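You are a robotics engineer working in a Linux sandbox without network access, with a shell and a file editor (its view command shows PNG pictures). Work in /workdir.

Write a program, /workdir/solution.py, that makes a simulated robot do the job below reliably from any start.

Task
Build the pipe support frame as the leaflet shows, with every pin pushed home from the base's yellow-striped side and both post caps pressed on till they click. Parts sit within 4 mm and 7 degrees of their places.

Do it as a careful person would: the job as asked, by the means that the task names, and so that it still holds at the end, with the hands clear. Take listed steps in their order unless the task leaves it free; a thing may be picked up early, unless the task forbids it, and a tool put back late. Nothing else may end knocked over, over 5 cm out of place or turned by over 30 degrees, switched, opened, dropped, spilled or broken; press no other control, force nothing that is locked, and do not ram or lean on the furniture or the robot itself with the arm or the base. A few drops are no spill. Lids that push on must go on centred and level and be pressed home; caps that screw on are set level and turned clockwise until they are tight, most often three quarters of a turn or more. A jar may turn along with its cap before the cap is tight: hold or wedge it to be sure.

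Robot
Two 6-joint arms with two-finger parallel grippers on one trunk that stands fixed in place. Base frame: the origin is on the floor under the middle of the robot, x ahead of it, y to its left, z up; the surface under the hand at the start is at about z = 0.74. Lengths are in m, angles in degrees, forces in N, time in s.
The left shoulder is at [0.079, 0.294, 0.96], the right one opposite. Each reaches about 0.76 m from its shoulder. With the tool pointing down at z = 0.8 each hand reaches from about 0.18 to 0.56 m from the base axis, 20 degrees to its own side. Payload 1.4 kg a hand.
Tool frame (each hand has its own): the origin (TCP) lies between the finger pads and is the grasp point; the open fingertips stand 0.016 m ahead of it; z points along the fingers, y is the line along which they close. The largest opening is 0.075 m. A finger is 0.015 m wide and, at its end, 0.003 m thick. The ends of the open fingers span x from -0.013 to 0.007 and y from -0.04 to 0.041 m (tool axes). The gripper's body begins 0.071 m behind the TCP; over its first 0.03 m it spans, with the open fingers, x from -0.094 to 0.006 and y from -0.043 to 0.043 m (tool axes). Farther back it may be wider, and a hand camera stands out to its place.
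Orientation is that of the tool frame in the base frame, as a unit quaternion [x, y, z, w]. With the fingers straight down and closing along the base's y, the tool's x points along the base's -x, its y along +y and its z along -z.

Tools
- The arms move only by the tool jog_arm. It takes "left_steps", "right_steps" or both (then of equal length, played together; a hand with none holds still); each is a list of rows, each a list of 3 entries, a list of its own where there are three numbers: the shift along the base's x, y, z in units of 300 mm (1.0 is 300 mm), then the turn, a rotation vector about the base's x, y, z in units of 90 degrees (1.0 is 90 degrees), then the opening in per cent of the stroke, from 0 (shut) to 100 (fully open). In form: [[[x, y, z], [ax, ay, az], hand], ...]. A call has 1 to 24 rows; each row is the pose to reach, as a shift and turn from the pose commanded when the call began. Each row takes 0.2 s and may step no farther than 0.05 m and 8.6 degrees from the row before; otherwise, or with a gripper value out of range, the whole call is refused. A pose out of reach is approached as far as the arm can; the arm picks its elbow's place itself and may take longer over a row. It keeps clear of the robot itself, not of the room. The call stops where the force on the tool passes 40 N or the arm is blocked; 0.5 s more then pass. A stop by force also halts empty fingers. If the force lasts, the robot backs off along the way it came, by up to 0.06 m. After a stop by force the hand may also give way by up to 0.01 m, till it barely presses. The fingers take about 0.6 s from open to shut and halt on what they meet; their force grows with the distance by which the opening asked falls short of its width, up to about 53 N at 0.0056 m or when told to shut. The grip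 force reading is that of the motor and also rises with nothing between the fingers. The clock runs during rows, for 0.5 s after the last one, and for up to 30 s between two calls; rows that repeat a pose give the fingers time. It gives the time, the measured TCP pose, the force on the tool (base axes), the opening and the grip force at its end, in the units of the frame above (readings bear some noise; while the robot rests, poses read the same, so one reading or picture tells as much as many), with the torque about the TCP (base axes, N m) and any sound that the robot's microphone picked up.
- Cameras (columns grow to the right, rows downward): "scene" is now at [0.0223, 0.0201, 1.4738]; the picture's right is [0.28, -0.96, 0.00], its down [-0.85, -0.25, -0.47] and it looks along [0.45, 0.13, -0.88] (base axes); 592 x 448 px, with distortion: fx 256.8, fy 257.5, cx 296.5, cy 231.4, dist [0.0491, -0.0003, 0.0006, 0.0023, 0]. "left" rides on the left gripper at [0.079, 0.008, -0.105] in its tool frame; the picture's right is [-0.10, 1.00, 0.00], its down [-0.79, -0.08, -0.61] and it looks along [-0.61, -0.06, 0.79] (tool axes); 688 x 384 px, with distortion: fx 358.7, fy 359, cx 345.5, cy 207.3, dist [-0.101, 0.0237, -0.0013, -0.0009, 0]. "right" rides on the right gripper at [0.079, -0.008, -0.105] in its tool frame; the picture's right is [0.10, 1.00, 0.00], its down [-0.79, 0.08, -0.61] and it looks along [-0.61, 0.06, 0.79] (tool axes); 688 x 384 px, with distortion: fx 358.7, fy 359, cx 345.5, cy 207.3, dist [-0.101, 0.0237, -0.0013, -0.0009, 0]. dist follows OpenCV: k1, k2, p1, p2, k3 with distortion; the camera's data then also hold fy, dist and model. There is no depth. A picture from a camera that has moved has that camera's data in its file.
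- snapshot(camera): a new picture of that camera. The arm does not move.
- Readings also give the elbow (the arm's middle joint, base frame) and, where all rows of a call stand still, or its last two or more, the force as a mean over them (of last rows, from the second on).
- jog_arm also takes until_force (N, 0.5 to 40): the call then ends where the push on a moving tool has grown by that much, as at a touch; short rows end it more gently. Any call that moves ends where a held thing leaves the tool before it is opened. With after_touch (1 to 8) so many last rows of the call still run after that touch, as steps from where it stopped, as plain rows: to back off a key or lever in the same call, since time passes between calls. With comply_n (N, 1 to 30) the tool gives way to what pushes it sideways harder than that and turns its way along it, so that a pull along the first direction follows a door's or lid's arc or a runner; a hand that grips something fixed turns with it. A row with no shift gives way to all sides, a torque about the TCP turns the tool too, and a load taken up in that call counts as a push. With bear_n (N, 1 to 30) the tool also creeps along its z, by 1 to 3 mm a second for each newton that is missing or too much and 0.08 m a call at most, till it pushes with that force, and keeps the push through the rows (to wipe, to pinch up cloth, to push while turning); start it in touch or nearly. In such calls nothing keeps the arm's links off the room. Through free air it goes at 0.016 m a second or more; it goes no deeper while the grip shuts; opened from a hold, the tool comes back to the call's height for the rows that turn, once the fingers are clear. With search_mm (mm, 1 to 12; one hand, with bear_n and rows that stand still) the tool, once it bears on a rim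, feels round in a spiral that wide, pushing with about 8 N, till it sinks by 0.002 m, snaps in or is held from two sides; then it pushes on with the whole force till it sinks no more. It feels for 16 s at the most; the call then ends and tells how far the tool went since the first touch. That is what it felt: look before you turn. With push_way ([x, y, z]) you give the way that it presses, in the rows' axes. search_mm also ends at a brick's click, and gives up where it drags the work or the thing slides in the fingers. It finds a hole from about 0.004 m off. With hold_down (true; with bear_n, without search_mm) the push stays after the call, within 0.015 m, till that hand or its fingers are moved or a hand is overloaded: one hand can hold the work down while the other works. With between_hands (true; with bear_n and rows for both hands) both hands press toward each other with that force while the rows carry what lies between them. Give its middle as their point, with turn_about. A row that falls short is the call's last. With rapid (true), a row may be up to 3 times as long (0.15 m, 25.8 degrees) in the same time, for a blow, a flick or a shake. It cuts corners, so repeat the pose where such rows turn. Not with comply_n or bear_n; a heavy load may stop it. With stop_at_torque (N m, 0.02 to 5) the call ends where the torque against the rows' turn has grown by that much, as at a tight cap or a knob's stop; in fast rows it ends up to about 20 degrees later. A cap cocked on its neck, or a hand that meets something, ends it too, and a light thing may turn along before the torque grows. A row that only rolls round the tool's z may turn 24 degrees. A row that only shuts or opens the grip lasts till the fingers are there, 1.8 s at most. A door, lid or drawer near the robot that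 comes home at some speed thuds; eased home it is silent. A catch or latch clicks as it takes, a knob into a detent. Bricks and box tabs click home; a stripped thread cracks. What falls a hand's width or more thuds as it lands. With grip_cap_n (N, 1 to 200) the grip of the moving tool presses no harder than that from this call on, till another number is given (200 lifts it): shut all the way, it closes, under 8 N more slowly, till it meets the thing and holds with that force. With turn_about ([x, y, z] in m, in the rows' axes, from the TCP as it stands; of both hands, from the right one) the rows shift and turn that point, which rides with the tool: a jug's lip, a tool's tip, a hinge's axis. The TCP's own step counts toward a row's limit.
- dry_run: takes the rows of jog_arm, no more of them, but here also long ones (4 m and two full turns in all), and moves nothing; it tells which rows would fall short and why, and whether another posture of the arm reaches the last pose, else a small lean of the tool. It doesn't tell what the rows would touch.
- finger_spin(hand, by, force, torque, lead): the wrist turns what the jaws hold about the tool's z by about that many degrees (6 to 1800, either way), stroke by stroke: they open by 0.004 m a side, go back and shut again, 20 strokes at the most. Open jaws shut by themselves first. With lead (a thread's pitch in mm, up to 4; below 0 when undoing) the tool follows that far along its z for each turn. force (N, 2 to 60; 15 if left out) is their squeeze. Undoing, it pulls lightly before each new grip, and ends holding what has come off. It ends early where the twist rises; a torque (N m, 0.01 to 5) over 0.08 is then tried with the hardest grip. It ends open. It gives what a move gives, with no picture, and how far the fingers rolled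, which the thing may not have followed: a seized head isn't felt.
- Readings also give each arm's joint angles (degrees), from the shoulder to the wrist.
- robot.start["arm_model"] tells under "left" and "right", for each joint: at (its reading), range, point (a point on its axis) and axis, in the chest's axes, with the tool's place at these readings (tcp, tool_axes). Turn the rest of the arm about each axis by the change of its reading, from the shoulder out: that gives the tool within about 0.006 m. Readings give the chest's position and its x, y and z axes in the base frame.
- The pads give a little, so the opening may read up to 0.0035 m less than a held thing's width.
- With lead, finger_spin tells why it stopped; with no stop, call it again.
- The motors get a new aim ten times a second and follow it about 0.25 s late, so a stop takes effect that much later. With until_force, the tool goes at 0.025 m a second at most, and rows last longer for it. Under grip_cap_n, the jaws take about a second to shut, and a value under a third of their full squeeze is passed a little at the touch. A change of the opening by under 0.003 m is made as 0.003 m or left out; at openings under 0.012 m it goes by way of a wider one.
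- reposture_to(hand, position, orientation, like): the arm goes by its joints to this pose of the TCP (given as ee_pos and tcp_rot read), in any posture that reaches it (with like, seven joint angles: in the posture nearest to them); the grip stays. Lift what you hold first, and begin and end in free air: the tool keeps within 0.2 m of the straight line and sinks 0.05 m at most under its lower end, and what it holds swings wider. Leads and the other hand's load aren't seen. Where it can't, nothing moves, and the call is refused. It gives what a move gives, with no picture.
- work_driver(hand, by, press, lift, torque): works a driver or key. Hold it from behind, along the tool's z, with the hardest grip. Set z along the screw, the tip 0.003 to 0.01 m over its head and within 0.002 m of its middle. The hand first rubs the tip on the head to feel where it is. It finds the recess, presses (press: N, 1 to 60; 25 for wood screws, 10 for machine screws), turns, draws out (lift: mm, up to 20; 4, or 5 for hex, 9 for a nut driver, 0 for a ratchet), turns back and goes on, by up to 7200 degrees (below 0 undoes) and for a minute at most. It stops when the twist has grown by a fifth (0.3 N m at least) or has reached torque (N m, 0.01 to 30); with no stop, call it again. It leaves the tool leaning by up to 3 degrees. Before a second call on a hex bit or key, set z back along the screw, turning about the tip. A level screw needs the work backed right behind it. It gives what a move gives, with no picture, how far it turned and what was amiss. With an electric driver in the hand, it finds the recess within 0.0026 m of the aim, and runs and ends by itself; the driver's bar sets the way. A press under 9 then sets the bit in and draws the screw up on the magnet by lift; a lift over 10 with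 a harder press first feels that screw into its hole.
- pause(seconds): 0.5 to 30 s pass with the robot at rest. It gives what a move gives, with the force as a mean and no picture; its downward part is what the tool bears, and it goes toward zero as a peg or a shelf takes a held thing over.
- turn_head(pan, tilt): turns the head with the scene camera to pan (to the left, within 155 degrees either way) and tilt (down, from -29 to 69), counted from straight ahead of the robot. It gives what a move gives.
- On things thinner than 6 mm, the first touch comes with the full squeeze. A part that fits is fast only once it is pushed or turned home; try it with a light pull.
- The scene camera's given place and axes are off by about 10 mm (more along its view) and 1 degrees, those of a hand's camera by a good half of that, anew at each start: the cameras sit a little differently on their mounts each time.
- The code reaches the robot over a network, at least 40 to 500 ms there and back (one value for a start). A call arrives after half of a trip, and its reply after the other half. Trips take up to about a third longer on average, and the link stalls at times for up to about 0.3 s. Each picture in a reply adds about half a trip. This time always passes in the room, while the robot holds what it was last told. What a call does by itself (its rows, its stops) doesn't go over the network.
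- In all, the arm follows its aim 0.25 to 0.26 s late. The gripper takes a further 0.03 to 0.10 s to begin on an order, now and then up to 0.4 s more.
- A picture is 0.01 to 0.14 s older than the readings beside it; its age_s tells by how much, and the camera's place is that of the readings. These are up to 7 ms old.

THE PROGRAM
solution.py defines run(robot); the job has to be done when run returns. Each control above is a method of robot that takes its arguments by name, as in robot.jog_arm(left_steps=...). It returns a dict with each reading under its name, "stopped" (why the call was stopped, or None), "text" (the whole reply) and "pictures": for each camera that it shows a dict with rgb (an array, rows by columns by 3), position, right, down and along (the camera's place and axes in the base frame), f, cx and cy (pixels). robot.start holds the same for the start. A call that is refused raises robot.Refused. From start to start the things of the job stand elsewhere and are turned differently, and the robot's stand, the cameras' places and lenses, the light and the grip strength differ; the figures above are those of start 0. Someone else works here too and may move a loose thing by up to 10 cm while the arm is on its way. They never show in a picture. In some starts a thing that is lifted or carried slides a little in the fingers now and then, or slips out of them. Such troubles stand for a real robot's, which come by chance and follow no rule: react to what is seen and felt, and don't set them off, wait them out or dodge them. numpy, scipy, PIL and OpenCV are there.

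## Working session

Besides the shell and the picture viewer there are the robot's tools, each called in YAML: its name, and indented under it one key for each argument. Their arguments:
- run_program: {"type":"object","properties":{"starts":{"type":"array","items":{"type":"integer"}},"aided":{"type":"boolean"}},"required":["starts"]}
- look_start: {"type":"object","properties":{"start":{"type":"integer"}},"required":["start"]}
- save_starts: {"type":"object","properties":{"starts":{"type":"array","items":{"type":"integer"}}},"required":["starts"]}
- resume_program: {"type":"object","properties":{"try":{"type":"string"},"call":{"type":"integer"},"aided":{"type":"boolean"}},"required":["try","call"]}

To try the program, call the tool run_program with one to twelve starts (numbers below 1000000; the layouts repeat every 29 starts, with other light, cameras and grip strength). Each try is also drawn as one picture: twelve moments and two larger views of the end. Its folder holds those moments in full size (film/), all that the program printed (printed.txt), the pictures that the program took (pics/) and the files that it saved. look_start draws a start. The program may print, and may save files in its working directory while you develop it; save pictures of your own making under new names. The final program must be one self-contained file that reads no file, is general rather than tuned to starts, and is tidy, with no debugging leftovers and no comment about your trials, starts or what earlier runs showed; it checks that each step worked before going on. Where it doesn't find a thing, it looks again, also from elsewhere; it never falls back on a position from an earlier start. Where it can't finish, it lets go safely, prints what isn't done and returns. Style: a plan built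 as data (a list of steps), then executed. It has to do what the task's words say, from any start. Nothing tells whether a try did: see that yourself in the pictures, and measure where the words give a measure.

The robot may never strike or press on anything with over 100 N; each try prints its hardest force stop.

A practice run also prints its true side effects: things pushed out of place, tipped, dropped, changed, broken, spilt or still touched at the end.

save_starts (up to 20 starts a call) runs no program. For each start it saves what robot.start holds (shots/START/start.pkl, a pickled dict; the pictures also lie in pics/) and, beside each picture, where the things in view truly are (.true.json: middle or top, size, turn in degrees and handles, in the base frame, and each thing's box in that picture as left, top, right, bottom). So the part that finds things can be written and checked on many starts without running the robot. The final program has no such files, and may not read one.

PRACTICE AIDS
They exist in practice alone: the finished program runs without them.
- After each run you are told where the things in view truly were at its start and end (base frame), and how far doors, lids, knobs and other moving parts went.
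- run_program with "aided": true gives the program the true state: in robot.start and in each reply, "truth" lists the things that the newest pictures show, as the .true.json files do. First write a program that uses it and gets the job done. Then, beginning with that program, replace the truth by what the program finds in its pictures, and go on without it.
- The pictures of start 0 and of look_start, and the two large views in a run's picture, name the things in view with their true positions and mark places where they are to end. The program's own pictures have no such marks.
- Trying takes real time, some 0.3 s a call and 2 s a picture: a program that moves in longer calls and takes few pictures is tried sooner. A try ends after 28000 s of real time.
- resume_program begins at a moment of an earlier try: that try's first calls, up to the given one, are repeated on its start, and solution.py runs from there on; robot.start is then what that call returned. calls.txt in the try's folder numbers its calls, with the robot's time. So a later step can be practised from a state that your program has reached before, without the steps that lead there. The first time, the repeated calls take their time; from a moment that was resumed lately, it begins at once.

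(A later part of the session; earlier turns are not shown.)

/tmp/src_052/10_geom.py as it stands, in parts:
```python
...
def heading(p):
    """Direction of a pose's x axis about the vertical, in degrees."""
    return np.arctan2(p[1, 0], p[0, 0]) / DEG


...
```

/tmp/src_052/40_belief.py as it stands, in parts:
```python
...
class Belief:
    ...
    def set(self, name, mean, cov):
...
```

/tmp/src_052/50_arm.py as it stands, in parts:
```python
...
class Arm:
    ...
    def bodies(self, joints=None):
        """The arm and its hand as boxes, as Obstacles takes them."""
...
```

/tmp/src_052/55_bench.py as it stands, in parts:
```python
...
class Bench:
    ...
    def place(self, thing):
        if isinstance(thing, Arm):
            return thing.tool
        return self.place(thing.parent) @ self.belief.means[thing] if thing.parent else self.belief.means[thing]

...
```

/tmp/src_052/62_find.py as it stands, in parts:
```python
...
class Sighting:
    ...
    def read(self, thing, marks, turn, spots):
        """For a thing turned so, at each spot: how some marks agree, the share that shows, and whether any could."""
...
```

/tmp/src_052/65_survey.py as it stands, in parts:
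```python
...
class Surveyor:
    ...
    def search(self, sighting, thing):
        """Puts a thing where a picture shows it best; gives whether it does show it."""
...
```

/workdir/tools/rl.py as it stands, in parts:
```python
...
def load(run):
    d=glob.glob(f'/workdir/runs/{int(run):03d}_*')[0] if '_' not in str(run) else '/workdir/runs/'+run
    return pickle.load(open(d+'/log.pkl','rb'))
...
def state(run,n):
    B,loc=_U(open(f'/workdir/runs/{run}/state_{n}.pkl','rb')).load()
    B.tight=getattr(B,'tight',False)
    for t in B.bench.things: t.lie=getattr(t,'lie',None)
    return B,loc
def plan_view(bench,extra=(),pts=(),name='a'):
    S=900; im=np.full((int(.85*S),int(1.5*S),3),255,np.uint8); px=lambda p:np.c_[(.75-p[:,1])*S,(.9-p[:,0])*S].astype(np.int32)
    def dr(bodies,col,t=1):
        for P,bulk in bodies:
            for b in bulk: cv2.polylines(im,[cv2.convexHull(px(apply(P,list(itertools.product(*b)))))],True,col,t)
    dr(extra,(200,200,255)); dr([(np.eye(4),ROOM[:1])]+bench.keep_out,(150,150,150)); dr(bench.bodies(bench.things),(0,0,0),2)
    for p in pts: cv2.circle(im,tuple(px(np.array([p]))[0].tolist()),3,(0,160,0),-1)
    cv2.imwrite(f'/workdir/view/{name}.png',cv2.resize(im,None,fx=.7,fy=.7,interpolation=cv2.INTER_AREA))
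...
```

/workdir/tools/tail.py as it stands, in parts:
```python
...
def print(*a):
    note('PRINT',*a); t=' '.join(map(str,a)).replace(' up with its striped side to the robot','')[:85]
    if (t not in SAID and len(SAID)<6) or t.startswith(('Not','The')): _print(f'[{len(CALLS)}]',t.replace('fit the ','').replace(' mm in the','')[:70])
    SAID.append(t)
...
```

```bash
cd /workdir; tools/n 052_start421 100 300 all | cut -c1-220 | head -150
```

```text
[101]    fit 101 right post held n127 sup 0.77 sur 1.0 fr 1.1 [-1.8 -0.7  0.8 -0.3  0.3 -0. ]
[101] travel right [0.422, 0.001, 0.98]
[104]    fit 104 right post held n126 sup 0.79 sur 0.3 fr 0.0 [-0.3 -0.2  0.1 -0.1  0.1 -0.2]
[107]    fit 107 right post held n127 sup 0.78 sur 0.1 fr 0.0 [ 0.1 -0.   0.  -0.  -0.1 -0.1]
[107]   doubts_at_mouth -> [1.09]
[107] travel left [0.435, 0.14, 0.926]
[111]    fit 110 left base  n310 sup 0.74 sur 3.6 fr 0.0 [-0.3  1.7  0.1  0.1  0.2  0.1]
[111]    fit 110 left post held n215 sup 0.78 sur 6.1 fr 0.5 [ 0.2 -1.8 -0.5 -0.4 -0.5  0.4]
[111]    fit 111 right post held n127 sup 0.73 sur 0.4 fr 0.0 [-0.1  0.2 -0.1  0.   0.  -0.1]
[111]   doubts_at_mouth -> [0.5]
[130]   probe -> short -1.0 side [-0.1 -0.6  0. ]
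[130] travel left [0.16, 0.5, 1.0]
[135] travel right [0.366, -0.008, 0.955]
[137]    fit 137 right base  n173 sup 0.83 sur 2.2 fr 0.9 [ 0.2  0.1  0.  -0.   0.2 -0.7]
[137]    fit 137 right post  n228 sup 0.86 sur 0.7 fr 1.8 [ 0.1 -0.6 -0.7 -0.1 -0.1  0.3]
[137]   inspect -> left post [-0.7  0.4  0.3]
[137] mount ======== right post
[137] take left post cost 1.8 hold 96 [  0.   0. 117.] lean 70 twin 0 cant 0 way 0
[137] travel right [0.16, -0.5, 1.0]
[142] travel left [0.38, 0.357, 0.813]
[144]    fit 144 left post  n154 sup 0.75 sur 5.5 fr 2.2 [-2.5  1.4 -0.1  0.5  0.1  0.1]
[147]    fit 147 left post  n148 sup 0.74 sur 4.3 fr 0.5 [-0.4  0.9 -1.1  0.2  0.2  0.1]
[152]   pinch left 29.6
[155]    fit 155 left post held n108 sup 0.79 sur 0.9 fr 1.3 [-0.3  0.3  0.5  0.1 -0.3  0.2]
[155] travel left [0.455, -0.192, 0.927]
[159]    fit 159 left post held n109 sup 0.75 sur 0.7 fr 0.0 [ 0.  -0.2  0.1 -0.1 -0.2 -0. ]
[161]    fit 161 left post held n109 sup 0.75 sur 0.1 fr 0.0 [-0.1 -0.   0.   0.  -0.  -0. ]
[161]   doubts_at_mouth -> [1.42]
[161] travel right [0.379, -0.298, 0.935]
[164]    fit 163 right base  n480 sup 0.78 sur 10.7 fr 0.0 [ 0.1 -1.  -0.  -0.2 -0.   0.7]
[164]    fit 163 right post held n284 sup 0.74 sur 19.2 fr 0.5 [-6.5  2.1 -2.2  0.2  2.5 -0.1]
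[164]    fit 164 left post held n108 sup 0.72 sur 0.3 fr 0.0 [ 0.4 -0.   0.   0.  -0.1  0. ]
[164]   doubts_at_mouth -> [0.5]
[175]   probe -> short 35.5 side [-2.7 -0.2 -0. ]
[177]    fit 177 left post held n107 sup 0.78 sur 0.6 fr 1.2 [ 0.2 -0.7  0.5 -0.3 -0.2 -0.1]
[179]    fit 179 left post held n107 sup 0.79 sur 0.1 fr 0.0 [ 0.1 -0.1  0.  -0.  -0.  -0.1]
[179]   doubts_at_mouth -> [1.08]
[179] travel right [0.384, -0.302, 0.936]
[182]    fit 181 right base  n443 sup 0.80 sur 3.4 fr 0.0 [ 1.1  0.8 -0.4 -0.   0.  -0. ]
[182]    fit 181 right post held n286 sup 0.76 sur 11.8 fr 0.2 [-4.2 -0.  -1.   0.   2.2 -0. ]
[182]    fit 182 left post held n107 sup 0.76 sur 0.3 fr 0.0 [ 0.3 -0.  -0.  -0.  -0.1 -0.1]
[182]   doubts_at_mouth -> [0.45]
[192]   probe -> short 39.9 side [-0.1 -0.5 -0. ]
[194]    fit 194 left post held n107 sup 0.77 sur 0.6 fr 1.3 [ 2.  -0.1  0.1 -0.1 -1.  -0.1]
[196]    fit 196 left post held n107 sup 0.78 sur 0.2 fr 0.0 [ 0.4 -0.   0.1  0.  -0.3 -0.1]
[196]   doubts_at_mouth -> [1.02]
[196] travel right [0.378, -0.298, 0.936]
[199]    fit 198 right base  n475 sup 0.79 sur 2.4 fr 0.0 [-0.8 -0.4  0.1 -0.1  0.   0.2]
[199]    fit 198 right post held n281 sup 0.74 sur 10.0 fr 0.0 [-4.3  1.5 -0.7  0.3  1.7  0.4]
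[199]    fit 199 left post held n107 sup 0.73 sur 0.3 fr 0.0 [ 0.4 -0.  -0.  -0.  -0.1 -0. ]
[199]   doubts_at_mouth -> [0.44]
[214]   probe -> short 10.0 side [-0.8 -0.7 -0. ]
[216]    fit 216 left post held n107 sup 0.78 sur 1.3 fr 1.3 [ 3.  -0.2  0.2 -0.1 -1.4 -0.1]
[219]    fit 219 left post held n107 sup 0.76 sur 0.7 fr 0.0 [ 0.5 -0.1  0.1 -0.  -0.4 -0. ]
[219]   doubts_at_mouth -> [1.03]
[219] travel right [0.367, -0.287, 0.935]
[222]    fit 221 right base  n533 sup 0.80 sur 1.9 fr 0.0 [-0.7 -0.8  0.4 -0.1  0.   0.1]
[222]    fit 221 right post held n286 sup 0.75 sur 8.1 fr 0.2 [-4.   0.8 -0.8  0.1  1.8  0.1]
[222]    fit 222 left post held n107 sup 0.75 sur 0.5 fr 0.0 [ 0.1  0.1 -0.   0.  -0.2  0. ]
[222]   doubts_at_mouth -> [0.44]
[241]   probe -> short 34.0 side [-1.  0.  0.]
[243]    fit 243 left post held n107 sup 0.77 sur 0.7 fr 1.3 [ 2.1 -0.   0.   0.  -1.  -0. ]
[246]    fit 246 left post held n108 sup 0.78 sur 0.3 fr 0.0 [ 0.5 -0.2  0.1 -0.1 -0.3 -0.1]
[246]   doubts_at_mouth -> [1.]
[246] travel right [0.358, -0.277, 0.935]
[249]    fit 248 right base  n541 sup 0.79 sur 0.8 fr 0.0 [-0.2 -0.5  0.3 -0.1 -0.   0. ]
[249]    fit 248 right post held n286 sup 0.77 sur 6.0 fr 0.2 [-2.9  0.7 -1.4  0.1  1.3  0.1]
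[249]    fit 249 left post held n106 sup 0.74 sur 0.4 fr 0.0 [ 0.3 -0.1  0.1 -0.1 -0.1 -0. ]
[249]   doubts_at_mouth -> [0.43]
[257]   probe -> short 44.5 side [-0.3  0.5  0. ]
[259]    fit 259 left post held n107 sup 0.78 sur 0.6 fr 1.3 [ 1.8 -0.2  0.3 -0.1 -0.9 -0.1]
[262]    fit 262 left post held n108 sup 0.79 sur 0.1 fr 0.0 [ 0.5 -0.1  0.  -0.  -0.3 -0.1]
[262]   doubts_at_mouth -> [0.97]
[262] travel right [0.377, -0.295, 0.936]
[265]    fit 264 right base  n495 sup 0.79 sur 2.4 fr 0.0 [ 0.8  0.2 -0.  -0.   0.1 -0.1]
[265]    fit 264 right post held n287 sup 0.74 sur 8.6 fr 0.0 [-3.2  0.4 -0.6 -0.   1.8 -0. ]
[265]    fit 265 left post held n107 sup 0.74 sur 0.5 fr 0.0 [ 0.2  0.  -0.  -0.  -0.2  0. ]
[265]   doubts_at_mouth -> [0.42]
[276]   probe -> short 38.6 side [-1.9  0.6  0.1]
[278]    fit 278 left post held n107 sup 0.78 sur 0.2 fr 1.3 [ 0.4 -0.4  0.3 -0.2 -0.1 -0.1]
[281]    fit 281 left post held n107 sup 0.78 sur 0.1 fr 0.0 [-0.1  0.   0.   0.  -0.1 -0.1]
[281]   doubts_at_mouth -> [0.97]
[281] travel right [0.358, -0.276, 0.934]
[284]    fit 283 right base  n534 sup 0.79 sur 3.0 fr 0.0 [-1.2 -0.7  0.7 -0.1  0.   0.1]
[284]    fit 283 right post held n284 sup 0.77 sur 7.7 fr 0.0 [-3.4  1.2 -1.2  0.2  1.5  0.4]
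[284]    fit 284 left post held n107 sup 0.74 sur 0.2 fr 0.0 [ 0.1  0.   0.   0.  -0.1 -0. ]
[284]   doubts_at_mouth -> [0.42]
[293]   probe -> short 43.6 side [-0.8  0.1  0. ]
[295]    fit 295 left post held n107 sup 0.78 sur 0.4 fr 1.3 [ 1.6 -0.1  0.2 -0.  -0.8 -0.1]
[298]    fit 298 left post held n107 sup 0.77 sur 0.1 fr 0.0 [ 0.5 -0.1  0.1 -0.  -0.2 -0.1]
[298]   doubts_at_mouth -> [0.95]
[298] travel right [0.37, -0.29, 0.935]
```

```bash
cd /workdir; tools/n 052_start418 60 260 | head -70; sed -n '140,156p' runs/052_start418/calls.txt | cut -c1-260; cat runs/052_start418/printed.txt | head
```

```text
[74]   pinch right 30.0
[77] set_down post [0.55, 0.22, 0.74]
[77] travel right [0.546, 0.216, 0.93]
[86]   probe -> short 5.1 side [ 1.8 -2.3  0. ]
[90] haul ======== [0.393, -0.0, 0.74] 102 to [0.4, -0.02, 0.74] -176
[90] travel right [0.16, -0.5, 1.0]
[94] travel left [0.372, 0.1, 0.827]
[98] travel right [0.409, -0.099, 0.825]
[108]   pinch left 38.9
[109]   pinch right 38.9
[112]   felt -> [0.404, -0.027, -178.07]
[113]   felt -> [0.403, -0.021, -175.66]
[114]   felt -> [0.402, -0.021, -175.524]
[114]   felt -> [0.402, -0.021, -175.524]
[123]   haul -> [0.403, -0.026, 0.74] -177.0
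[123] haul ======== [0.4, -0.02, 0.74] -176 to [0.445, -0.05, 0.74] -82
[123] travel left [0.16, 0.5, 1.0]
[126] travel right [0.16, -0.5, 1.0]
[128] travel left [0.503, -0.016, 0.826]
[133] travel right [0.301, -0.031, 0.827]
[143]   pinch left 38.9
[144]   pinch right 38.9
[147]   felt -> [0.415, -0.036, -82.223]
[148]   felt -> [0.424, -0.039, -81.396]
[149] !! ['stopped in row 5 (left hand): the force on the tool passed its limit at 40 N (the readings are from after the stop); the commanded pose is now the measured one
[151]   felt -> [0.422, -0.038, -81.543]
[151] PRINT set the base up with its striped side to the robot: row 1 steps farther than a row can; nothing moved
[158] travel left [0.16, 0.5, 1.0]
[162] travel right [0.16, -0.5, 1.0]
[166]   ease -> [0.422, -0.038, 0.74] -82 6.9
[166] mount ======== left post
[166] take left post cost 0.5 hold 55 [  0.   0. 148.] lean 20 twin 3 cant 0 way 0
[167] travel left [0.536, 0.234, 0.94]
[178]   pinch left 29.7
[181] travel left [0.407, 0.064, 0.961]
[186]   doubts_at_mouth -> [0.95]
[205]   probe -> short -0.5 side [0.7 1.  0. ]
[208] travel left [0.376, 0.089, 0.97]
[211]   inspect -> left post [1.  0.6 0.9]
[211] mount ======== right post
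[211] take left post cost 0.8 hold 22 [  0.   0. 168.] lean 50 twin 0 cant 0 way 0
[211] travel left [0.403, 0.356, 0.943]
[222]   pinch left 29.7
[225] travel left [0.417, -0.136, 0.981]
[231]   doubts_at_mouth -> [1.3]
[232] travel right [0.316, -0.261, 0.897]
[235]   doubts_at_mouth -> [0.53]
140 339.7 s jog_arm
141 341.1 s jog_arm
142 343.6 s jog_arm
143 345.3 s jog_arm
144 347.2 s jog_arm
145 352.3 s jog_arm
146 357.4 s jog_arm
147 361.8 s jog_arm
148 363.9 s jog_arm
149 365.4 s jog_arm
150 366.6 s pause
151 367.8 s pause
152 369.8 s jog_arm
153 374.9 s jog_arm
154 376.2 s jog_arm
155 378.8 s jog_arm
156 383.9 s jog_arm
[151] set the base: row 1 steps farther than a row can; nothing moved
[1104] The frame is built.
cpu 138 calls 1104
```

```bash
cd /workdir; cat src/65_survey.py; cat tools/tail.py
```

```text
# ---------------------------------------------------------------- knowing where everything is

COUNTS = {"rack": 2, "post": 2, "leaflet": 1, "base": 1, "bar": 2, "holder": 2, "cradle": 2, "cap": 2, "pin": 6}
ORDER = "rack", "pin", "leaflet", "base", "bar", "post", "holder", "cradle", "cap", "pin"
LANDMARKS = "base", "rack", "bar"
HEAD_VIEWS = (0, 58), (12, 62), (-12, 55)
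GRID = 4 * MM
CLOSE = 0.48
JOB_MARGIN = 0.23
LEAST_PATCH, WIDEST_CUT = 0.01, 0.14


@dataclass
class Lie:
    """Some ways in which a kind of thing may lie."""
    rests: list
    yaws: range
    support: float      # the share of its edges that has to show
    stride: int = 1     # how coarsely to look
    tip: float = 0.05   # how far it may tip, in degrees
    two_ways: bool = False
    keys: tuple = (0,)  # the marks of which one has to show
    tries: int = 6      # how many places are fitted
    edges: int = 40     # how many points of its edges have to be in view

    def turns(self):
        return [spin(EZ, yaw) @ rest for rest in self.rests for yaw in self.yaws]

    def doubt(self, mm):
        return spread((mm, mm, 0.3 + self.tip), (self.tip, self.tip, self.yaws.step))


@dataclass
class Find:
    worth: float
    lie: Lie
    place: np.ndarray
    found: Fit
    sure: bool


def leaning_post(degrees):
    height = POST_LENGTH / 2 * abs(np.sin(degrees * DEG)) + POST_HALF * np.cos(degrees * DEG)
    return shift(z=height * MM) @ spin(EY, 90 - degrees) @ shift(z=-POST_LENGTH / 2 * MM)


def leaning_pin(degrees):
    return shift(z=(PIN_TIP * abs(np.sin(degrees * DEG)) + (2 if degrees > 0 else 8)) * MM) @ spin(EY, degrees)


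def heaped(rests, yaw_step, support, edges, stride=1):
    """The ways to lie wholly or partly on something low, such as the base's plate, as a part may after a fall."""
    return [Lie([shift(z=PLATE * MM) @ rest], range(0, 360, yaw_step), support, stride, tip=8, tries=10, edges=edges)
            for rest in rests]


LIES = {
    "rack": [Lie([np.eye(4)], range(-3, 4, 3), 0.4)],
    "post": [Lie(RESTS["post"][:1], range(0, 90, 13), 0.5, keys=(0, 1, 2)),
             Lie([leaning_post(degrees) for degrees in (0, -15, 15, -30, 30, 45)], range(0, 360, 8), 0.58,
                 tip=8, two_ways=True)],
    "leaflet": [Lie([spin(EY, LEAFLET_LEAN)], range(-24, 25, 3), 0.5, stride=2, tip=0.5)],
    "base": [Lie([np.eye(4)], range(0, 360, 5), 0.55, stride=2, two_ways=True)],
    "bar": [Lie(RESTS["bar"][:1], range(0, 180, 4), 0.62), Lie(RESTS["bar"][1:], range(0, 180, 4), 0.66)],
    "holder": [Lie([np.eye(4)], range(-3, 4, 3), 0.4)],
    "cradle": [Lie(RESTS["cradle"][:1], range(0, 180, 15), 0.55),
               *(Lie([rest], range(0, 360, 15), 0.6, tries=18) for rest in RESTS["cradle"][1:])],
    "cap": [Lie(RESTS["cap"][:1], range(0, 90, 15), 0.65), Lie(RESTS["cap"][1:2], range(0, 90, 15), 0.65),
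            Lie(RESTS["cap"][2:], range(0, 360, 15), 0.75, tip=5)],
    "pin": [Lie([RESTS["pin"][0], *map(leaning_pin, (-15, -30, 20))], range(0, 360, 10), 0.55, tip=6)],
}
HEAPED = {"bar": heaped([spin(EY, 6) @ rest for rest in RESTS["bar"]], 6, 0.66, 250, stride=2),
          "cradle": heaped(RESTS["cradle"], 15, 0.68, 90),
          "cap": heaped(RESTS["cap"], 15, 0.85, 90),
          "pin": heaped([RESTS["pin"][0], leaning_pin(-15)], 10, 0.65, 90)}
IN_RACK = Lie([np.eye(4)], range(0, 1, 3), 0.5, tip=1)


class Surveyor:
    def __init__(self, bench):
        self.bench, self.belief = bench, bench.belief
        self.head_views, self.vacated, self.upset = itertools.cycle(HEAD_VIEWS), [], False
        self.casts = {picture.arm: colour_cast(picture) for picture in bench.lenses.values()}
        self.grid = np.array([[(x, y, TABLE) for y in np.arange(-0.8, 0.8, GRID)] for x in np.arange(0.12, 0.85, GRID)])

    def sight(self, picture):
        return Sighting(self.bench, picture, self.casts[picture.arm])

    def map_table(self, sighting):
        """Takes the table top to be the least rectangle round its wood, which the things on it may cut into patches."""
        wood = sighting.read(None, Marks(WOOD, 1, [NOWHERE]), np.eye(4), self.grid.reshape(-1, 3))[0] > 0.3
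        wood = cv2.morphologyEx(wood.reshape(self.grid.shape[:2]).astype(np.uint8), cv2.MORPH_OPEN, np.ones((5, 5)))
        patches = cv2.connectedComponents(wood)[1]
        wood &= np.bincount(patches.flat)[patches] > LEAST_PATCH / GRID ** 2
        if not wood.any():
            raise Setback("the table isn't to be seen")
        groups = wood * cv2.connectedComponents(cv2.dilate(wood, np.ones((int(WIDEST_CUT / GRID),) * 2)))[1]
        top = self.grid[groups == 1 + np.bincount(groups.flat)[1:].argmax(), :2]
        self.bench.table_edges = ConvexHull(cv2.boxPoints(cv2.minAreaRect(top.astype(np.float32)))).equations

    def fence_off(self):
        """Keeps the hands off the other job, which lies beyond the left rack."""
        end = max(self.bench.place(rack)[1, 3] for rack in self.bench.of_kind("rack")) + JOB_MARGIN
        self.bench.table_edges = np.vstack([self.bench.table_edges, (0, 1, 0.04 - end)])
        self.bench.keep_out = [(np.eye(4), np.array([((0, 1), (end, 1), (TABLE, TABLE + 0.06)),
                                                     ((0.35, 1), (end + 0.15, 1), (TABLE, TABLE + 0.3))]))]

    def candidates(self, sighting, thing):
        """For each way in which the thing may lie, the likeliest first: that way, and places that its colours suit."""
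        if thing.kind == "pin":
            seats = [self.bench.place(rack) @ seat for rack in self.bench.of_kind("rack") for seat in RACK_SEATS]
            yield IN_RACK, [seat for seat in seats if np.prod(sighting.rate(thing, seat)) > 0.1]
            if len(self.bench.of_kind("post")) < COUNTS["post"]:
                return
        kinds = "base", "bar", "holder", thing.kind, {"holder": "rack", "post": "pin"}.get(thing.kind)
        others = [other for other in self.bench.things if other is not thing and other.kind in kinds]
        obstacles = Obstacles([(shift(z=-2.5 * MM) @ place, bulk) for place, bulk in self.bench.bodies(others)])
        core = 0.85 * thing.shape.skin
        for lie in LIES[thing.kind] + (HEAPED.get(thing.kind, []) if self.upset and sighting.picture.arm else []):
            spots = self.grid[::lie.stride, ::lie.stride].reshape(-1, 3)
            places = sighting.likely_places(thing, lie, spots[self.bench.table_room(spots) > -0.03])
            apart = (place for place in places if obstacles.room([(place[None], core, 0)])[0] > -2 * MM)
            as_before = [self.bench.place(thing)] if thing.lie is lie and thing.kind in GRIPS else []
            places = itertools.chain(as_before, itertools.islice(apart, lie.tries))
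            turns = (np.eye(4), REVERSALS[thing.kind]) if lie.two_ways else (np.eye(4),)
            yield lie, (place @ turn for place in places for turn in turns)

    def appraise(self, sighting, thing, lie, place):
        """Fits a thing near a place that its colours suit; gives None if the picture doesn't bear it out."""
        bench, picture, camera = self.bench, sighting.picture, sighting.camera
        sight = place[:3, 3] - camera[:3, 3]
        cov = lie.doubt(3 * lie.stride) + block_diag(np.outer(sight, sight) / 80 ** 2, spread(0, (0.7, 0.7, 0))[3:, 3:])
        bench.screen_off(picture, camera, bench.screens(picture.arm, [thing]), place, thing.shape, 20)
        shape = FULL_RACK if thing.kind == "rack" else thing.shape
        found = fit(picture, shape, inverse(camera) @ place, in_axes(place, cov))
        score, share = sighting.rate(thing, camera @ found.place)
        close = bool(picture.arm) and np.linalg.norm(sight) < CLOSE
        needed = lie.support * (1 if picture.arm else 0 if lie is IN_RACK else 0.9)
        if share > 0.4 and score > 0.3 and found.support >= needed and found.points > lie.edges:
            lead = sighting.lead(thing, camera @ found.place) if lie.two_ways else 0
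            sure = close and share > 0.6 and (lead > 0.3 or not lie.two_ways)
            return Find(found.worth + 0.5 * score + 0.3 * share + 0.2 * min(lead, 0), lie, place, found, sure)

    def search(self, sighting, thing):
        """Puts a thing where a picture shows it best; gives whether it does show it."""
        best, known = None, thing in self.bench.things and thing.kind != "leaflet"
        for lie, places in self.candidates(sighting, thing):
            finds = [find for place in places if (find := self.appraise(sighting, thing, lie, place))
                     and (find.sure or not known or gap(place, self.bench.place(thing))[0] < 0.015)]
            find = max(finds, key=lambda find: find.worth, default=None)
            if find and (not best or find.worth > best.worth + (0.12 if find.sure else 0.25)):
                best = find
            if best and (best.worth > (1.55 if best.sure else 1.3) or lie is IN_RACK):
                break
        if best and (best.sure or not known):
            self.bench.put(thing, None, best.place, in_axes(best.place, best.lie.doubt(30)))
            guess = self.bench.eye(sighting.picture).inverse() @ self.bench.guess(thing)
            self.belief.learn(guess, best.found, FIT_FLOOR if best.sure else spread(2, 1.5))
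            thing.lie, thing.credit = best.lie, int(best.sure or thing.kind in ("rack", "leaflet"))
            sighting.redraw()
        return bool(best)

    def review(self, sighting, thing):
        """Checks a thing against a picture. One that isn't sure is found afresh from close by, or given up."""
        place = self.bench.place(thing)
        score, share = sighting.rate(thing, place)
        close = sighting.picture.arm and np.linalg.norm((sighting.camera - place)[:3, 3]) < CLOSE
        if share > 0.7 and score < 0.1 and (close or not sighting.picture.arm):
            thing.credit = min(thing.credit, 0) - 1
        if share > 0.7 and thing.credit < 1 and (close or thing.kind == "leaflet") and not self.search(sighting, thing):
            thing.credit -= 1
            if thing.credit < -2:
                self.vacated.append(place[:3, 3])
                self.bench.lose(thing)
                sighting.redraw()

    def scan(self, sighting, kinds=ORDER):
        """Checks the things of some kinds against a picture, and looks in it for those that are missing."""
        for kind in kinds:
            for thing in self.bench.of_kind(kind):
                if thing.parent is None and (kind not in ("rack", "holder") or thing.credit < 1):
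                    self.review(sighting, thing)
            while sum(thing.credit >= 0 for thing in self.bench.of_kind(kind)) < COUNTS[kind]:
                if not self.search(sighting, Thing(kind)):
                    break
            if sum(thing.credit > 0 for thing in self.bench.of_kind(kind)) >= COUNTS[kind]:
                for thing in self.bench.of_kind(kind):
                    if thing.credit < 1:
                        self.bench.lose(thing)
                        sighting.redraw()

    def unknown(self):
        """The layer over the table in which things may stand unseen, and distances to look from."""
        posts = self.bench.of_kind("post")
        tall = sum(post.credit > 0 or self.bench.place(post)[2, 2] > 0.9 for post in posts) < COUNTS["post"]
        layer = np.array([((0.17, 1), (-1, 1), (TABLE, TABLE + (POST_LENGTH * MM if tall else 0.04)))])
        return [(np.eye(4), layer)], np.array((0.36, 0.43) if tall else (0.27, 0.33))

    def overview(self):
        pan, tilt = next(self.head_views)
        self.bench.robot.turn_head(pan=pan, tilt=tilt)
        return self.sight(self.bench.snap())

    def first_look(self):
        """Takes both hands up and aside, and finds what the scene camera can."""
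        for arm in self.bench.arms:
            if not arm.parked:
                arm.glide(shift(z=max(0, 0.99 - arm.tool[2, 3])) @ arm.tool)
                arm.swing(arm.solve(arm.parking))
        sighting = self.overview()
        self.map_table(sighting)
        self.scan(sighting, ["rack"])
        if self.bench.of_kind("rack"):
            self.fence_off()
        self.scan(sighting)
        for kind in ("rack", "base", "leaflet"):
            if len(self.bench.of_kind(kind)) < COUNTS[kind]:
                raise Setback(f"a {kind} isn't to be seen")

    def calibrate(self):
        """Lets each hand's camera look at the bench from unlike postures, which shows the flaws of its arm."""
        bench = self.bench
        base = bench.of_kind("base")[0]
        for arm in bench.arms:
            bench.other(arm).park()
            rack = max(bench.of_kind("rack"), key=lambda thing: arm.side * bench.place(thing)[1, 3])
            visited, pictures, seen = [], [], 0
            for target in (base, base, rack, base, rack, base):
                layer, distances = self.unknown()
                tools = bench.viewpoints(arm, bench.place(target)[:3, 3], distances + 0.04, layer)
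                joints = arm.solve(tools)
                if visited:
                    novelty = np.linalg.norm(joints[:, None] - visited, axis=2).min(axis=1)
                else:
                    novelty = -np.linalg.norm(joints - arm.joints, axis=1)
                if len(tools):
                    arm.travel(tools[novelty.argmax()], layer)
                visited.append(arm.joints)
                pictures.append(bench.snap(arm))
                if bench.measure(pictures[-1], target):
                    seen += 1
                    for thing in bench.things:
                        if thing is not target and thing.kind in LANDMARKS:
                            bench.measure(pictures[-1], thing)
            bench.measure_hand(arm, pictures)
            if seen < 3:
                raise Setback(f"the {arm.name} hand's camera doesn't find the base")
        bench.caution = 1

    def peer_at(self, shape, place):
        """Scans a hand's picture from where as much as can be of a shape at place would show."""
        bench, point = self.bench, apply(place, shape.skin.mean(axis=0))
        there = [thing for thing in bench.things if thing.shape is shape and gap(bench.place(thing), place)[0] < MM]
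        views, (layer, distances) = [], self.unknown()
        for arm in bench.arms:
            picture, screens = bench.lenses[arm.name], bench.screens(arm, there)
            tools = bench.viewpoints(arm, point, distances, layer) if arm.side * point[1] > -0.1 else []
            for tool in tools:
                camera = tool @ self.belief.means[arm, "camera"]
                bench.screen_off(picture, camera, screens, place, shape)
                share = Outline(picture, shape, inverse(camera) @ place).share
                views.append((share - 0.3 * gap(tool, arm.tool)[0] + 0.15 * bench.rng.random(), arm, tool))
        if views:
            _, arm, tool = max(views, key=lambda view: view[0])
            bench.other(arm).park()
            arm.reopen(STROKE)
            arm.travel(tool, layer)
            picture = bench.snap(arm)
            for thing in bench.things:
                if thing.credit > 0 and thing.kind != "leaflet":
                    if bench.measure(picture, thing) is False and thing.loose:
                        thing.distrust()
            self.scan(self.sight(picture), [kind for kind in ORDER if kind != "leaflet"])

    def look_closer(self):
        """Looks at each thing that isn't sure from close by, and then all over the table while a part is missing."""
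        bench = self.bench
        sweep = self.grid[33::45, ::55].reshape(-1, 3)
        sweep = sorted(sweep[bench.table_room(sweep) > -0.03], key=lambda point: point[1])
        tries = Counter()
        for _ in range(40):
            unsure = [thing for thing in bench.things if thing.credit < 1 and tries[thing] < 4]
            if unsure:
                hand = min(bench.arms, key=lambda arm: arm.parked).tool
                thing = min(unsure, key=lambda thing: gap(bench.place(thing), hand)[0])
                tries[thing] += 1
                self.peer_at(thing.shape, bench.place(thing))
            elif sweep and any(len(bench.of_kind(kind)) < COUNTS[kind] for kind in (*GRIPS, "holder")):
                self.peer_at(SHAPES["cap"], pose((self.vacated or sweep).pop()))
            else:
                break
        self.vacated = []

    def look_round(self):
        """Takes stock anew after a setback, in which a part may have fallen."""
        self.upset = True
        self.scan(self.overview())
        self.look_closer()


# ---- development only
import pickle, time, traceback, zlib
np.set_printoptions(precision=2, suppress=True, linewidth=200)
KIND={'frame base':'base','frame post':'post','frame crossbar':'bar','frame pin':'pin','pipe cradle':'cradle','post cap':'cap'}
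CALLS=[]; NOTES=[]; FITS=[]; BENCH=[]; EYES={}
def note(*a): NOTES.append(f'[{len(CALLS)}] '+' '.join(str(x) for x in a))
class Logged:
    def __init__(s,robot): s.robot=robot; s.start=robot.start; s.Refused=robot.Refused
    def __getattr__(s,name):
        def call(**kw):
            r=getattr(s.robot,name)(**kw); CALLS.append((name,kw,r))
            extra=[l for l in r['text'].split('\n') if any(w in l for w in ('heard','stopped','reach','thud','left the'))and not l.startswith('stops so far')]
            if extra: note('!!',extra)
            if name=='snapshot' and 'truth' in r and BENCH: compare(r['truth'])
            return r
        return call
def true_pose(t):
    k=KIND[t['name']]; h={'pin':0,'base':.0285,'post':.095,'bar':.015,'cradle':.015,'cap':.0115}[k]
    P=pose(t['centre'])@spin(EZ,t['yaw'])
    if k=='pin': return P@spin(EZ,90)@spin(EY,t['tilt']-90)
    return P@spin(EX,t['tilt'])@shift(z=-h)
MID={'pin':0,'base':.0285,'post':.095,'bar':.015,'cradle':.015,'cap':.0115}
LAST={}
def compare(T):
    b=BENCH[0]
    for arm in b.arms:
        if arm.load:
            P=b.place(arm.load)@shift(z=MID[arm.load.kind]); c=[t for t in T if KIND.get(t['name'])==arm.load.kind]
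            if c:
                t=min(c,key=lambda t:np.linalg.norm(t['centre']-P[:3,3]))
                ax=P[:3,0 if arm.load.kind=='pin' else 2]
                note('     truth-belief',arm.load.kind,((t['centre']-P[:3,3])/MM).round(0),'tilt',t['tilt'],round(np.degrees(np.arccos(ax[2])),1),'yaw',t['yaw'],round(heading(P)-90*(arm.load.kind=='pin'),1))
def mmdeg(s): return np.r_[s[:3]/MM,s[3:]/DEG].round(1)
_match=Bench.match
def match(self,picture,thing,slack=0):
    eye=self.eye(picture); prior=(eye.inverse()@self.guess(thing)).mean
    f=_match(self,picture,thing,slack); EYES[picture.call]=eye.mean
    if f.points>=12:
        FITS.append(dict(call=picture.call,kind=thing.kind,prior=prior,place=f.place,support=f.support,points=f.points,surprise=f.surprise,wide=np.ndim(slack)>0,held=isinstance(thing.parent,Arm),eye=picture.arm and picture.arm.name,blockers=[(p,[x.corners for x in so],m) for p,so,m in picture.blockers]))
        if not np.ndim(slack): note('   fit',picture.call+1,picture.arm and picture.arm.name,thing.kind,'held' if isinstance(thing.parent,Arm) else '',f'n{f.points} sup {f.support:.2f} sur {f.surprise:.1f} fr {f.freedom:.1f}'+(' FEW' if f.points<12+15*f.freedom else ''),mmdeg(step_between(prior,f.place)))
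    return f
Bench.match=match
_snap=Bench.snap
def snap(self,arm=None):
    p=_snap(self,arm); p.call=len(CALLS)-1; return p
Bench.snap=snap
_follow=Bench.follow
def follow(self,pictures,thing,slack):
    a=self.belief.means[thing]; m=_follow(self,pictures,thing,slack)
    if m: note('  MOVED',thing.kind,mmdeg(step_between(a,self.belief.means[thing])))
    return m
Bench.follow=follow
def traced(cls,name,show=lambda *a:'',after=None):
    old=getattr(cls,name)
    def new(self,*a,**k):
        if show: note(name,show(self,*a))
        r=old(self,*a,**k)
        if after: note(' ',name,'->',after(self,r,*a))
        return r
    setattr(cls,name,new)
xyz=lambda g:g[:3,3].round(3).tolist()
traced(Arm,'travel',lambda s,g,*a:f'{s.name} {xyz(g)}')
traced(Arm,'probe',None,lambda s,r,g,w,*a:f'short {r/MM:.1f} side {(np.cross((g-s.tool)[:3,3],w)/MM).round(1)}')
traced(Arm,'lean',None,lambda s,r,t,p,f:f'{np.linalg.norm(f):.0f} N read {r[s.name+"_wrist_force"]} off {mmdeg(step_between(t,s.tool))}')
traced(Handler,'take',lambda s,g:f'{g.arm.name} {g.part.kind} cost {g.cost:.1f} hold {g.hold} {(GRIPS[g.part.kind].holds[g.hold]@pose(PAD))[:3,3]*1000} lean {np.degrees(np.arccos(-GRIPS[g.part.kind].holds[g.hold][2,2])):.0f} twin {g.twin} cant {g.cant} way {g.way}')
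traced(Handler,'drag_out',lambda s,p:p.kind,lambda s,r,p:f'{r} {xyz(s.bench.place(p))}')
traced(Handler,'set_down',lambda s,a,p:f'{a.load.kind} {xyz(p)}')
traced(Builder,'mount',lambda s,sl:'======== '+sl.name)
traced(Builder,'inspect',None,lambda s,r,sl,*a:f'{sl.name} {r and np.round(r,1)}')
traced(Builder,'doubts_at_mouth',None,lambda s,r,*a:np.round(np.array(r)/MM,2))
traced(Builder,'ease',None,lambda s,r,p:f'{xyz(p)} {heading(p):.0f} {r:.1f}')
traced(Mover,'haul',lambda s,h:f'======== {xyz(h.path[0])} {heading(h.path[0]):.0f} to {xyz(h.path[-1])} {heading(h.path[-1]):.0f}',lambda s,r,h:f'{xyz(s.bench.place(s.base))} {heading(s.bench.place(s.base)):.1f}')
traced(Mover,'felt',None,lambda s,r,h:r.round(3).tolist())
_print=print
SAID=[]
def print(*a):
    note('PRINT',*a); t=' '.join(map(str,a)).replace(' up with its striped side to the robot','')[:85]
    if (t not in SAID and len(SAID)<6) or t.startswith(('Not','The')): _print(f'[{len(CALLS)}]',t.replace('fit the ','').replace(' mm in the','')[:70])
    SAID.append(t)
_init=Bench.__init__
def init(self,robot): _init(self,robot); BENCH.append(self)
Bench.__init__=init
def dump():
    for n,k,r in CALLS:
        for p in r.get('pictures',{}).values():
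            if n!='snapshot': p.pop('rgb',None)
    pickle.dump(dict(calls=CALLS,fits=FITS,eyes=EYES),open('log.pkl','wb')); open('notes.txt','w').write('\n'.join(NOTES)+'\n')
_run=run
def run(robot):
    t0=time.process_time()
    try: _run(Logged(robot))
    except Exception: note(traceback.format_exc()); _print(traceback.format_exc()[-600:])
    finally: _print('cpu',round(time.process_time()-t0),'calls',len(CALLS)); dump()
BUILDER=[]; DUMPS=[0]
_binit=Builder.__init__
def binit(self,*a): _binit(self,*a); BUILDER.append(self)
Builder.__init__=binit
class _P(pickle.Pickler):
    def persistent_id(s,o):
        if isinstance(o,Shape): return ([k for k,v in SHAPES.items() if v is o]+[None])[0] and 'S:'+[k for k,v in SHAPES.items() if v is o][0]
        if isinstance(o,Logged): return 'robot'
        if isinstance(o,type) and o.__name__ in globals() and globals()[o.__name__] is o and o.__module__==Arm.__module__: return 'C:'+o.__name__
        if type(o).__name__=='function' and o.__name__=='<lambda>': return 'lambda'
_sinit=Setback.__init__
def sinit(self,*a):
    Exception.__init__(self,*a)
    if DUMPS[0]<20 and BUILDER:
        import sys
        DUMPS[0]+=1; loc={k:v for k,v in sys._getframe(1).f_locals.items() if not callable(v) and type(v).__name__!='generator'}
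        try: _P(open(f'state_{len(CALLS)}.pkl','wb')).dump((BUILDER[0],loc))
        except Exception as e: note('dump failed',e)
Setback.__init__=sinit
_sg=Arm.set_grip
def sg(self,opening,touching=False):
    _sg(self,opening,touching)
    if opening==0 and touching: note('  pinch',self.name,round(self.width,1))
Arm.set_grip=sg
```

```bash
cd /workdir; ls runs/052_start418 runs/052_start418/film; tools/py - <<'E'
exec(open('tools/rl.py').read())
L=load('052_start418')
for i in range(143,156):
    n,k,r=L['calls'][i-1]
    print(i,n,[ (np.round(r[a+'_ee_pos'],3).tolist(),r[a+'_wrist_force'],r[a+'_width']) for a in ('left','right')])
print(L['calls'][148][2]['text'][:900])
import glob
f=sorted(glob.glob('runs/052_start418/state_*'));print(f)
B,loc=state('052_start418',int(f[0].split('_')[-1][:-4]))
for t in B.bench.things: print(t.kind,B.bench.place(t)[:3,3].round(3).tolist(),round(heading(B.bench.place(t))))
plan_view(B.bench,extra=[b for a in B.bench.arms for b in a.bodies()])
E
```

```text
runs/052_start418:
calls.txt
film
film.png
log.pkl
notes.txt
pics
printed.txt
solution.py
state_151.pkl

runs/052_start418/film:
00_0s.png
01_61s.png
02_115s.png
03_185s.png
04_263s.png
05_405s.png
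06_557s.png
07_852s.png
08_995s.png
09_1162s.png
10_1434s.png
11_1656s.png
143 jog_arm [([0.507, -0.02, 0.79], [6.6, -3.4, 0.1], 0.0389), ([0.304, -0.037, 0.794], [0.6, -0.3, 1.6], 0.0591)]
144 jog_arm [([0.507, -0.02, 0.79], [6.6, -4.0, -0.3], 0.0389), ([0.304, -0.038, 0.794], [-2.1, -2.9, 1.8], 0.0389)]
145 jog_arm [([0.474, 0.04, 0.791], [-1.7, -1.6, -1.6], 0.0393), ([0.319, -0.1, 0.792], [-7.0, 3.6, 0.5], 0.0403)]
146 jog_arm [([0.406, 0.072, 0.792], [6.4, -7.4, -6.4], 0.0393), ([0.391, -0.134, 0.79], [-8.7, -2.9, 3.4], 0.0396)]
147 jog_arm [([0.402, 0.064, 0.793], [-14.2, 7.8, 20.6], 0.0399), ([0.432, -0.145, 0.792], [-14.9, 6.1, 2.8], 0.0396)]
148 jog_arm [([0.41, 0.061, 0.794], [-17.7, 11.2, 27.8], 0.0406), ([0.442, -0.148, 0.795], [-20.6, 8.8, 3.6], 0.0396)]
149 jog_arm [([0.408, 0.061, 0.798], [-0.9, 1.0, 5.7], 0.0413), ([0.44, -0.145, 0.798], [-7.0, -1.0, 3.1], 0.0396)]
150 pause [([0.408, 0.06, 0.798], [-0.4, -0.7, 6.8], 0.0413), ([0.44, -0.145, 0.797], [-1.4, 1.6, 1.5], 0.0396)]
151 pause [([0.408, 0.06, 0.798], [1.0, 0.1, 6.4], 0.0413), ([0.44, -0.145, 0.797], [-2.0, 1.4, 1.6], 0.0396)]
152 jog_arm [([0.411, 0.06, 0.796], [-0.8, -0.3, 1.2], 0.0535), ([0.44, -0.145, 0.797], [-3.7, 0.1, 1.1], 0.0396)]
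153 jog_arm [([0.497, -0.009, 0.823], [-7.9, 4.5, -0.1], 0.0535), ([0.44, -0.145, 0.797], [-3.3, 1.5, 0.3], 0.0396)]
154 jog_arm [([0.508, -0.019, 0.825], [-11.5, 7.3, 0.1], 0.0535), ([0.44, -0.145, 0.797], [-5.1, 2.3, 2.1], 0.0396)]
155 jog_arm [([0.508, -0.019, 0.826], [-3.5, 1.7, 0.3], 0.0535), ([0.437, -0.145, 0.798], [-2.7, -0.2, -0.5], 0.0515)]
time_s: 365.4
left_ee_pos: [0.4081, 0.0606, 0.7977]
left_tcp_rot: [-0.039, 0.985, 0.087, 0.142]
left_wrist_force: [-0.9, 1.0, 5.7]
left_ft_torque: [-0.64, -0.15, -0.06]
left_width: 0.0413
left_gripper_force: 58.1
left_joint angles: [37.8, 43.4, 0.0, 86.4, 43.9, 108.2, 41.3]
left_elbow: [0.219, 0.1762, 1.1519]
right_ee_pos: [0.4396, -0.1451, 0.7976]
right_tcp_rot: [0.715, -0.665, -0.216, -0.028]
right_wrist_force: [-7.0, -1.0, 3.1]
right_ft_torque: [0.33, -1.13, -0.01]
right_width: 0.0396
right_gripper_force: 57.7
right_joint angles: [18.6, 50.6, 0.0, 74.4, 64.6, 66.7, -77.6]
right_elbow: [0.2719, -0.2289, 1.128]
left joints allow a turn about the tool's z of: [160.0, -70.0]
right joints allow a turn about the tool's z of: [200.0, -40.0]
chest position: [0.0, 0.0, 0.96]
chest axes: [[1.0, -0.0001, 0.0003], [0.0001, 1.0, -0.0001], [-0.0003, 0.0001, 1.0]]
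head pan, tilt: [0.0, 57.9]
stops s
['runs/052_start418/state_151.pkl']
rack [0.336, 0.284, 0.74] 0
rack [0.338, -0.319, 0.741] 0
pin [0.336, -0.371, 0.765] 0
pin [0.334, 0.283, 0.764] 0
pin [0.336, -0.267, 0.763] 0
pin [0.336, -0.319, 0.764] 0
pin [0.333, 0.335, 0.765] 1
pin [0.334, 0.231, 0.764] 0
leaflet [0.587, 0.059, 0.74] -5
base [0.403, -0.025, 0.74] -177
bar [0.215, -0.323, 0.74] 94
bar [0.236, 0.229, 0.74] 100
post [0.429, 0.391, 0.74] 50
post [0.55, 0.22, 0.74] 45
holder [0.468, 0.22, 0.74] 0
holder [0.47, -0.253, 0.739] 0
cradle [0.517, 0.301, 0.74] 41
cradle [0.622, -0.213, 0.74] 163
cap [0.587, -0.355, 0.74] 38
cap [0.515, 0.171, 0.74] 61
```

View /workdir/view/a.png

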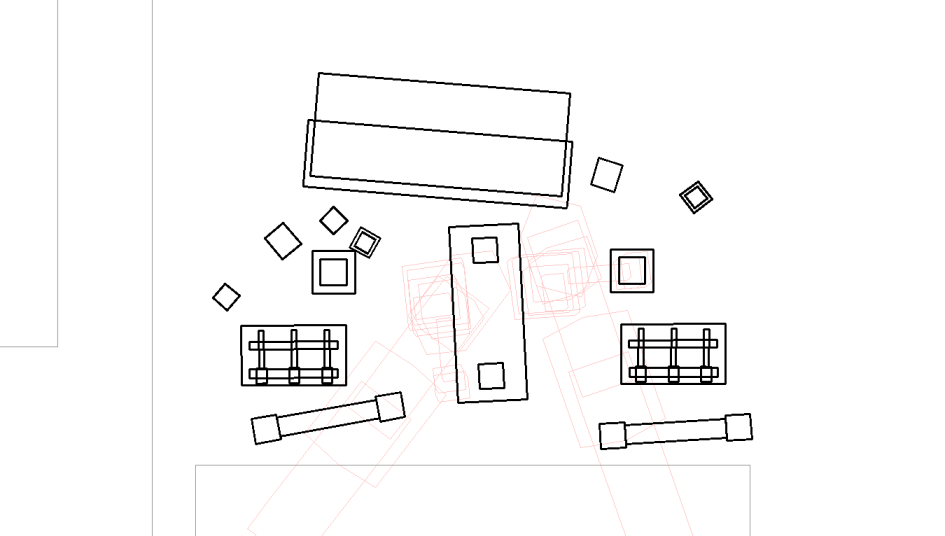

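```bash
cd /workdir; cat > /tmp/h.py <<'E'
exec(open('tools/rl.py').read())
import re,os
for d in sorted(glob.glob('runs/052_*')+glob.glob('runs/049_*')):
    N=open(d+'/notes.txt').read().split('\n')
    idx=[int(l[1:l.index(']')]) for l in N if '  felt ->' in l]
    if not idx: continue
    L=load(d[5:]); out=[]
    for i in sorted(set(idx)):
        r=L['calls'][i-1][2]
        out.append('%d:%.0f/%.0f|%.0f/%.0f'%(i,np.hypot(*r['left_wrist_force'][:2]),r['left_wrist_force'][2],np.hypot(*r['right_wrist_force'][:2]),r['right_wrist_force'][2]))
    print(d[-3:],' '.join(out))
E
tools/py /tmp/h.py
cat > /tmp/p.py <<'E'
import glob,re,collections
H=collections.defaultdict(list)
for d in sorted(sum((glob.glob(f'runs/{b}_*') for b in ('038','041','046','049','052')),[])):
    kind=None;seq=[]
    for l in open(d+'/notes.txt'):
        m=re.search(r'mount ======== (.*)',l)
        if m or 'inspect ->' in l or 'PRINT' in l:
            if len(seq)>1: H[kind].append((d[-3:],seq))
            seq=[]; on=bool(m)
            if m: kind=m.group(1).strip()
        if 'set_down' in l: on=False
        if 'doubts_at_mouth' in l: on=True
        m=re.search(r'probe -> short (\S+)',l)
        if m and kind and on: seq.append(round(float(m.group(1))))
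for k in H:
    if 'pin' not in k: print(k,H[k])
print([ (k,len(H[k]),sorted(len(s) for _,s in H[k])[-6:]) for k in H if 'pin' in k])
E
tools/py /tmp/p.py
```

```text
398 132:15/-1|8/0 133:9/-2|19/-0 134:15/-0|9/-0
399 72:0/-2|6/-9 73:9/-1|4/-9 109:18/16|15/-0 110:19/20|14/1 111:9/11|13/1 112:8/6|1/0 113:7/2|3/-1
400 136:8/1|14/0 137:19/-0|8/-1 138:1/1|12/-0 139:5/0|13/0
401 169:9/-2|5/-1 170:11/-2|9/0 171:6/-2|5/-1 203:10/0|7/0 204:8/-0|12/-4 205:12/0|10/-0 206:4/-0|10/0
402 105:5/0|13/1 106:4/0|11/0 107:11/0|11/-1
403 83:10/0|17/0 84:11/0|11/1 85:4/-2|7/0
404 153:8/0|6/0 154:11/-2|7/-2 155:9/0|10/-2
406 154:9/0|9/0 155:10/2|20/-0 156:13/-0|21/0
407 147:2/-0|7/7 148:7/8|12/6 149:13/5|11/7 150:13/10|4/7 151:16/11|10/5
408 131:12/9|12/2 132:13/7|9/2 133:12/8|17/3
409 173:6/-0|7/-0 174:10/1|2/0 175:13/0|10/0 176:16/-0|9/-0
410 151:4/-1|9/-0 152:8/-3|7/0 153:7/-4|9/0
411 135:12/0|12/1 136:16/2|18/-0 137:12/1|12/1
412 152:17/-0|9/0 153:12/-0|11/-0 154:15/0|15/0 155:15/-0|13/-0
413 107:3/-3|16/-3 108:4/0|16/-4 109:5/-0|8/-11 110:9/0|11/-3 111:10/-3|17/-4 146:18/16|9/0 147:18/15|11/0 148:18/16|10/0 149:22/17|10/1
414 80:13/-0|11/0 81:12/0|15/0 82:11/0|11/0
415 115:7/-0|8/-1 116:12/1|9/-0 117:10/0|7/-1 149:5/0|8/0 150:5/-0|10/-1
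416 110:17/6|11/-1 111:15/9|8/1 112:9/9|9/-1 113:7/10|10/-1 147:8/-0|4/-2 148:11/1|16/0 149:11/-1|12/-1
417 150:9/-1|4/-10 151:4/-3|7/-7 197:11/6|8/-1 198:14/8|14/-0 199:12/6|9/-1 200:14/7|9/-1
418 112:1/-3|6/-8 113:2/-2|5/-10 114:14/-0|11/-7 147:16/21|16/3 148:21/28|22/4 151:1/6|2/2
420 178:8/-0|12/-6 179:9/0|13/-6
421 73:13/2|10/1 74:14/1|11/-0 75:12/0|14/-0
upper crossbar [('348', [18, 2]), ('415', [51, 52, 52, 51, 51, 52, 51, 51, 50, 52, 51, 52, 53, 52]), ('415', [52, 51, 52, 52, 52, 51, 52, 52, 52, 52, 52, 51, 50, 52])]
lower crossbar [('350', [80, 1]), ('352', [32, 3]), ('360', [26, 67, 2]), ('397', [89, 1]), ('406', [109, 5]), ('410', [81, 1]), ('413', [46, 1]), ('418', [19, 18, 46, 1])]
cap on the left post [('368', [7, 1]), ('395', [7, -2]), ('421', [10, 7, 4])]
cap on the right post [('386', [9, 0]), ('402', [7, -2])]
right post [('421', [36, 40, 10, 34, 44, 39, 44, 43, 40, 18, 11, 40, 46, 46])]
[('pin at 30 mm in the right post', 15, [4, 4, 4, 4, 4, 4]), ('pin at 135 mm in the right post', 13, [2, 2, 2, 3, 3, 4]), ('pin at 30 mm in the left post', 22, [4, 4, 4, 4, 4, 11]), ('pin at 65 mm in the left post', 22, [4, 4, 4, 4, 4, 4]), ('pin at 65 mm in the right post', 17, [3, 3, 3, 4, 4, 5]), ('pin at 135 mm in the left post', 15, [2, 3, 3, 3, 4, 4])]
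```

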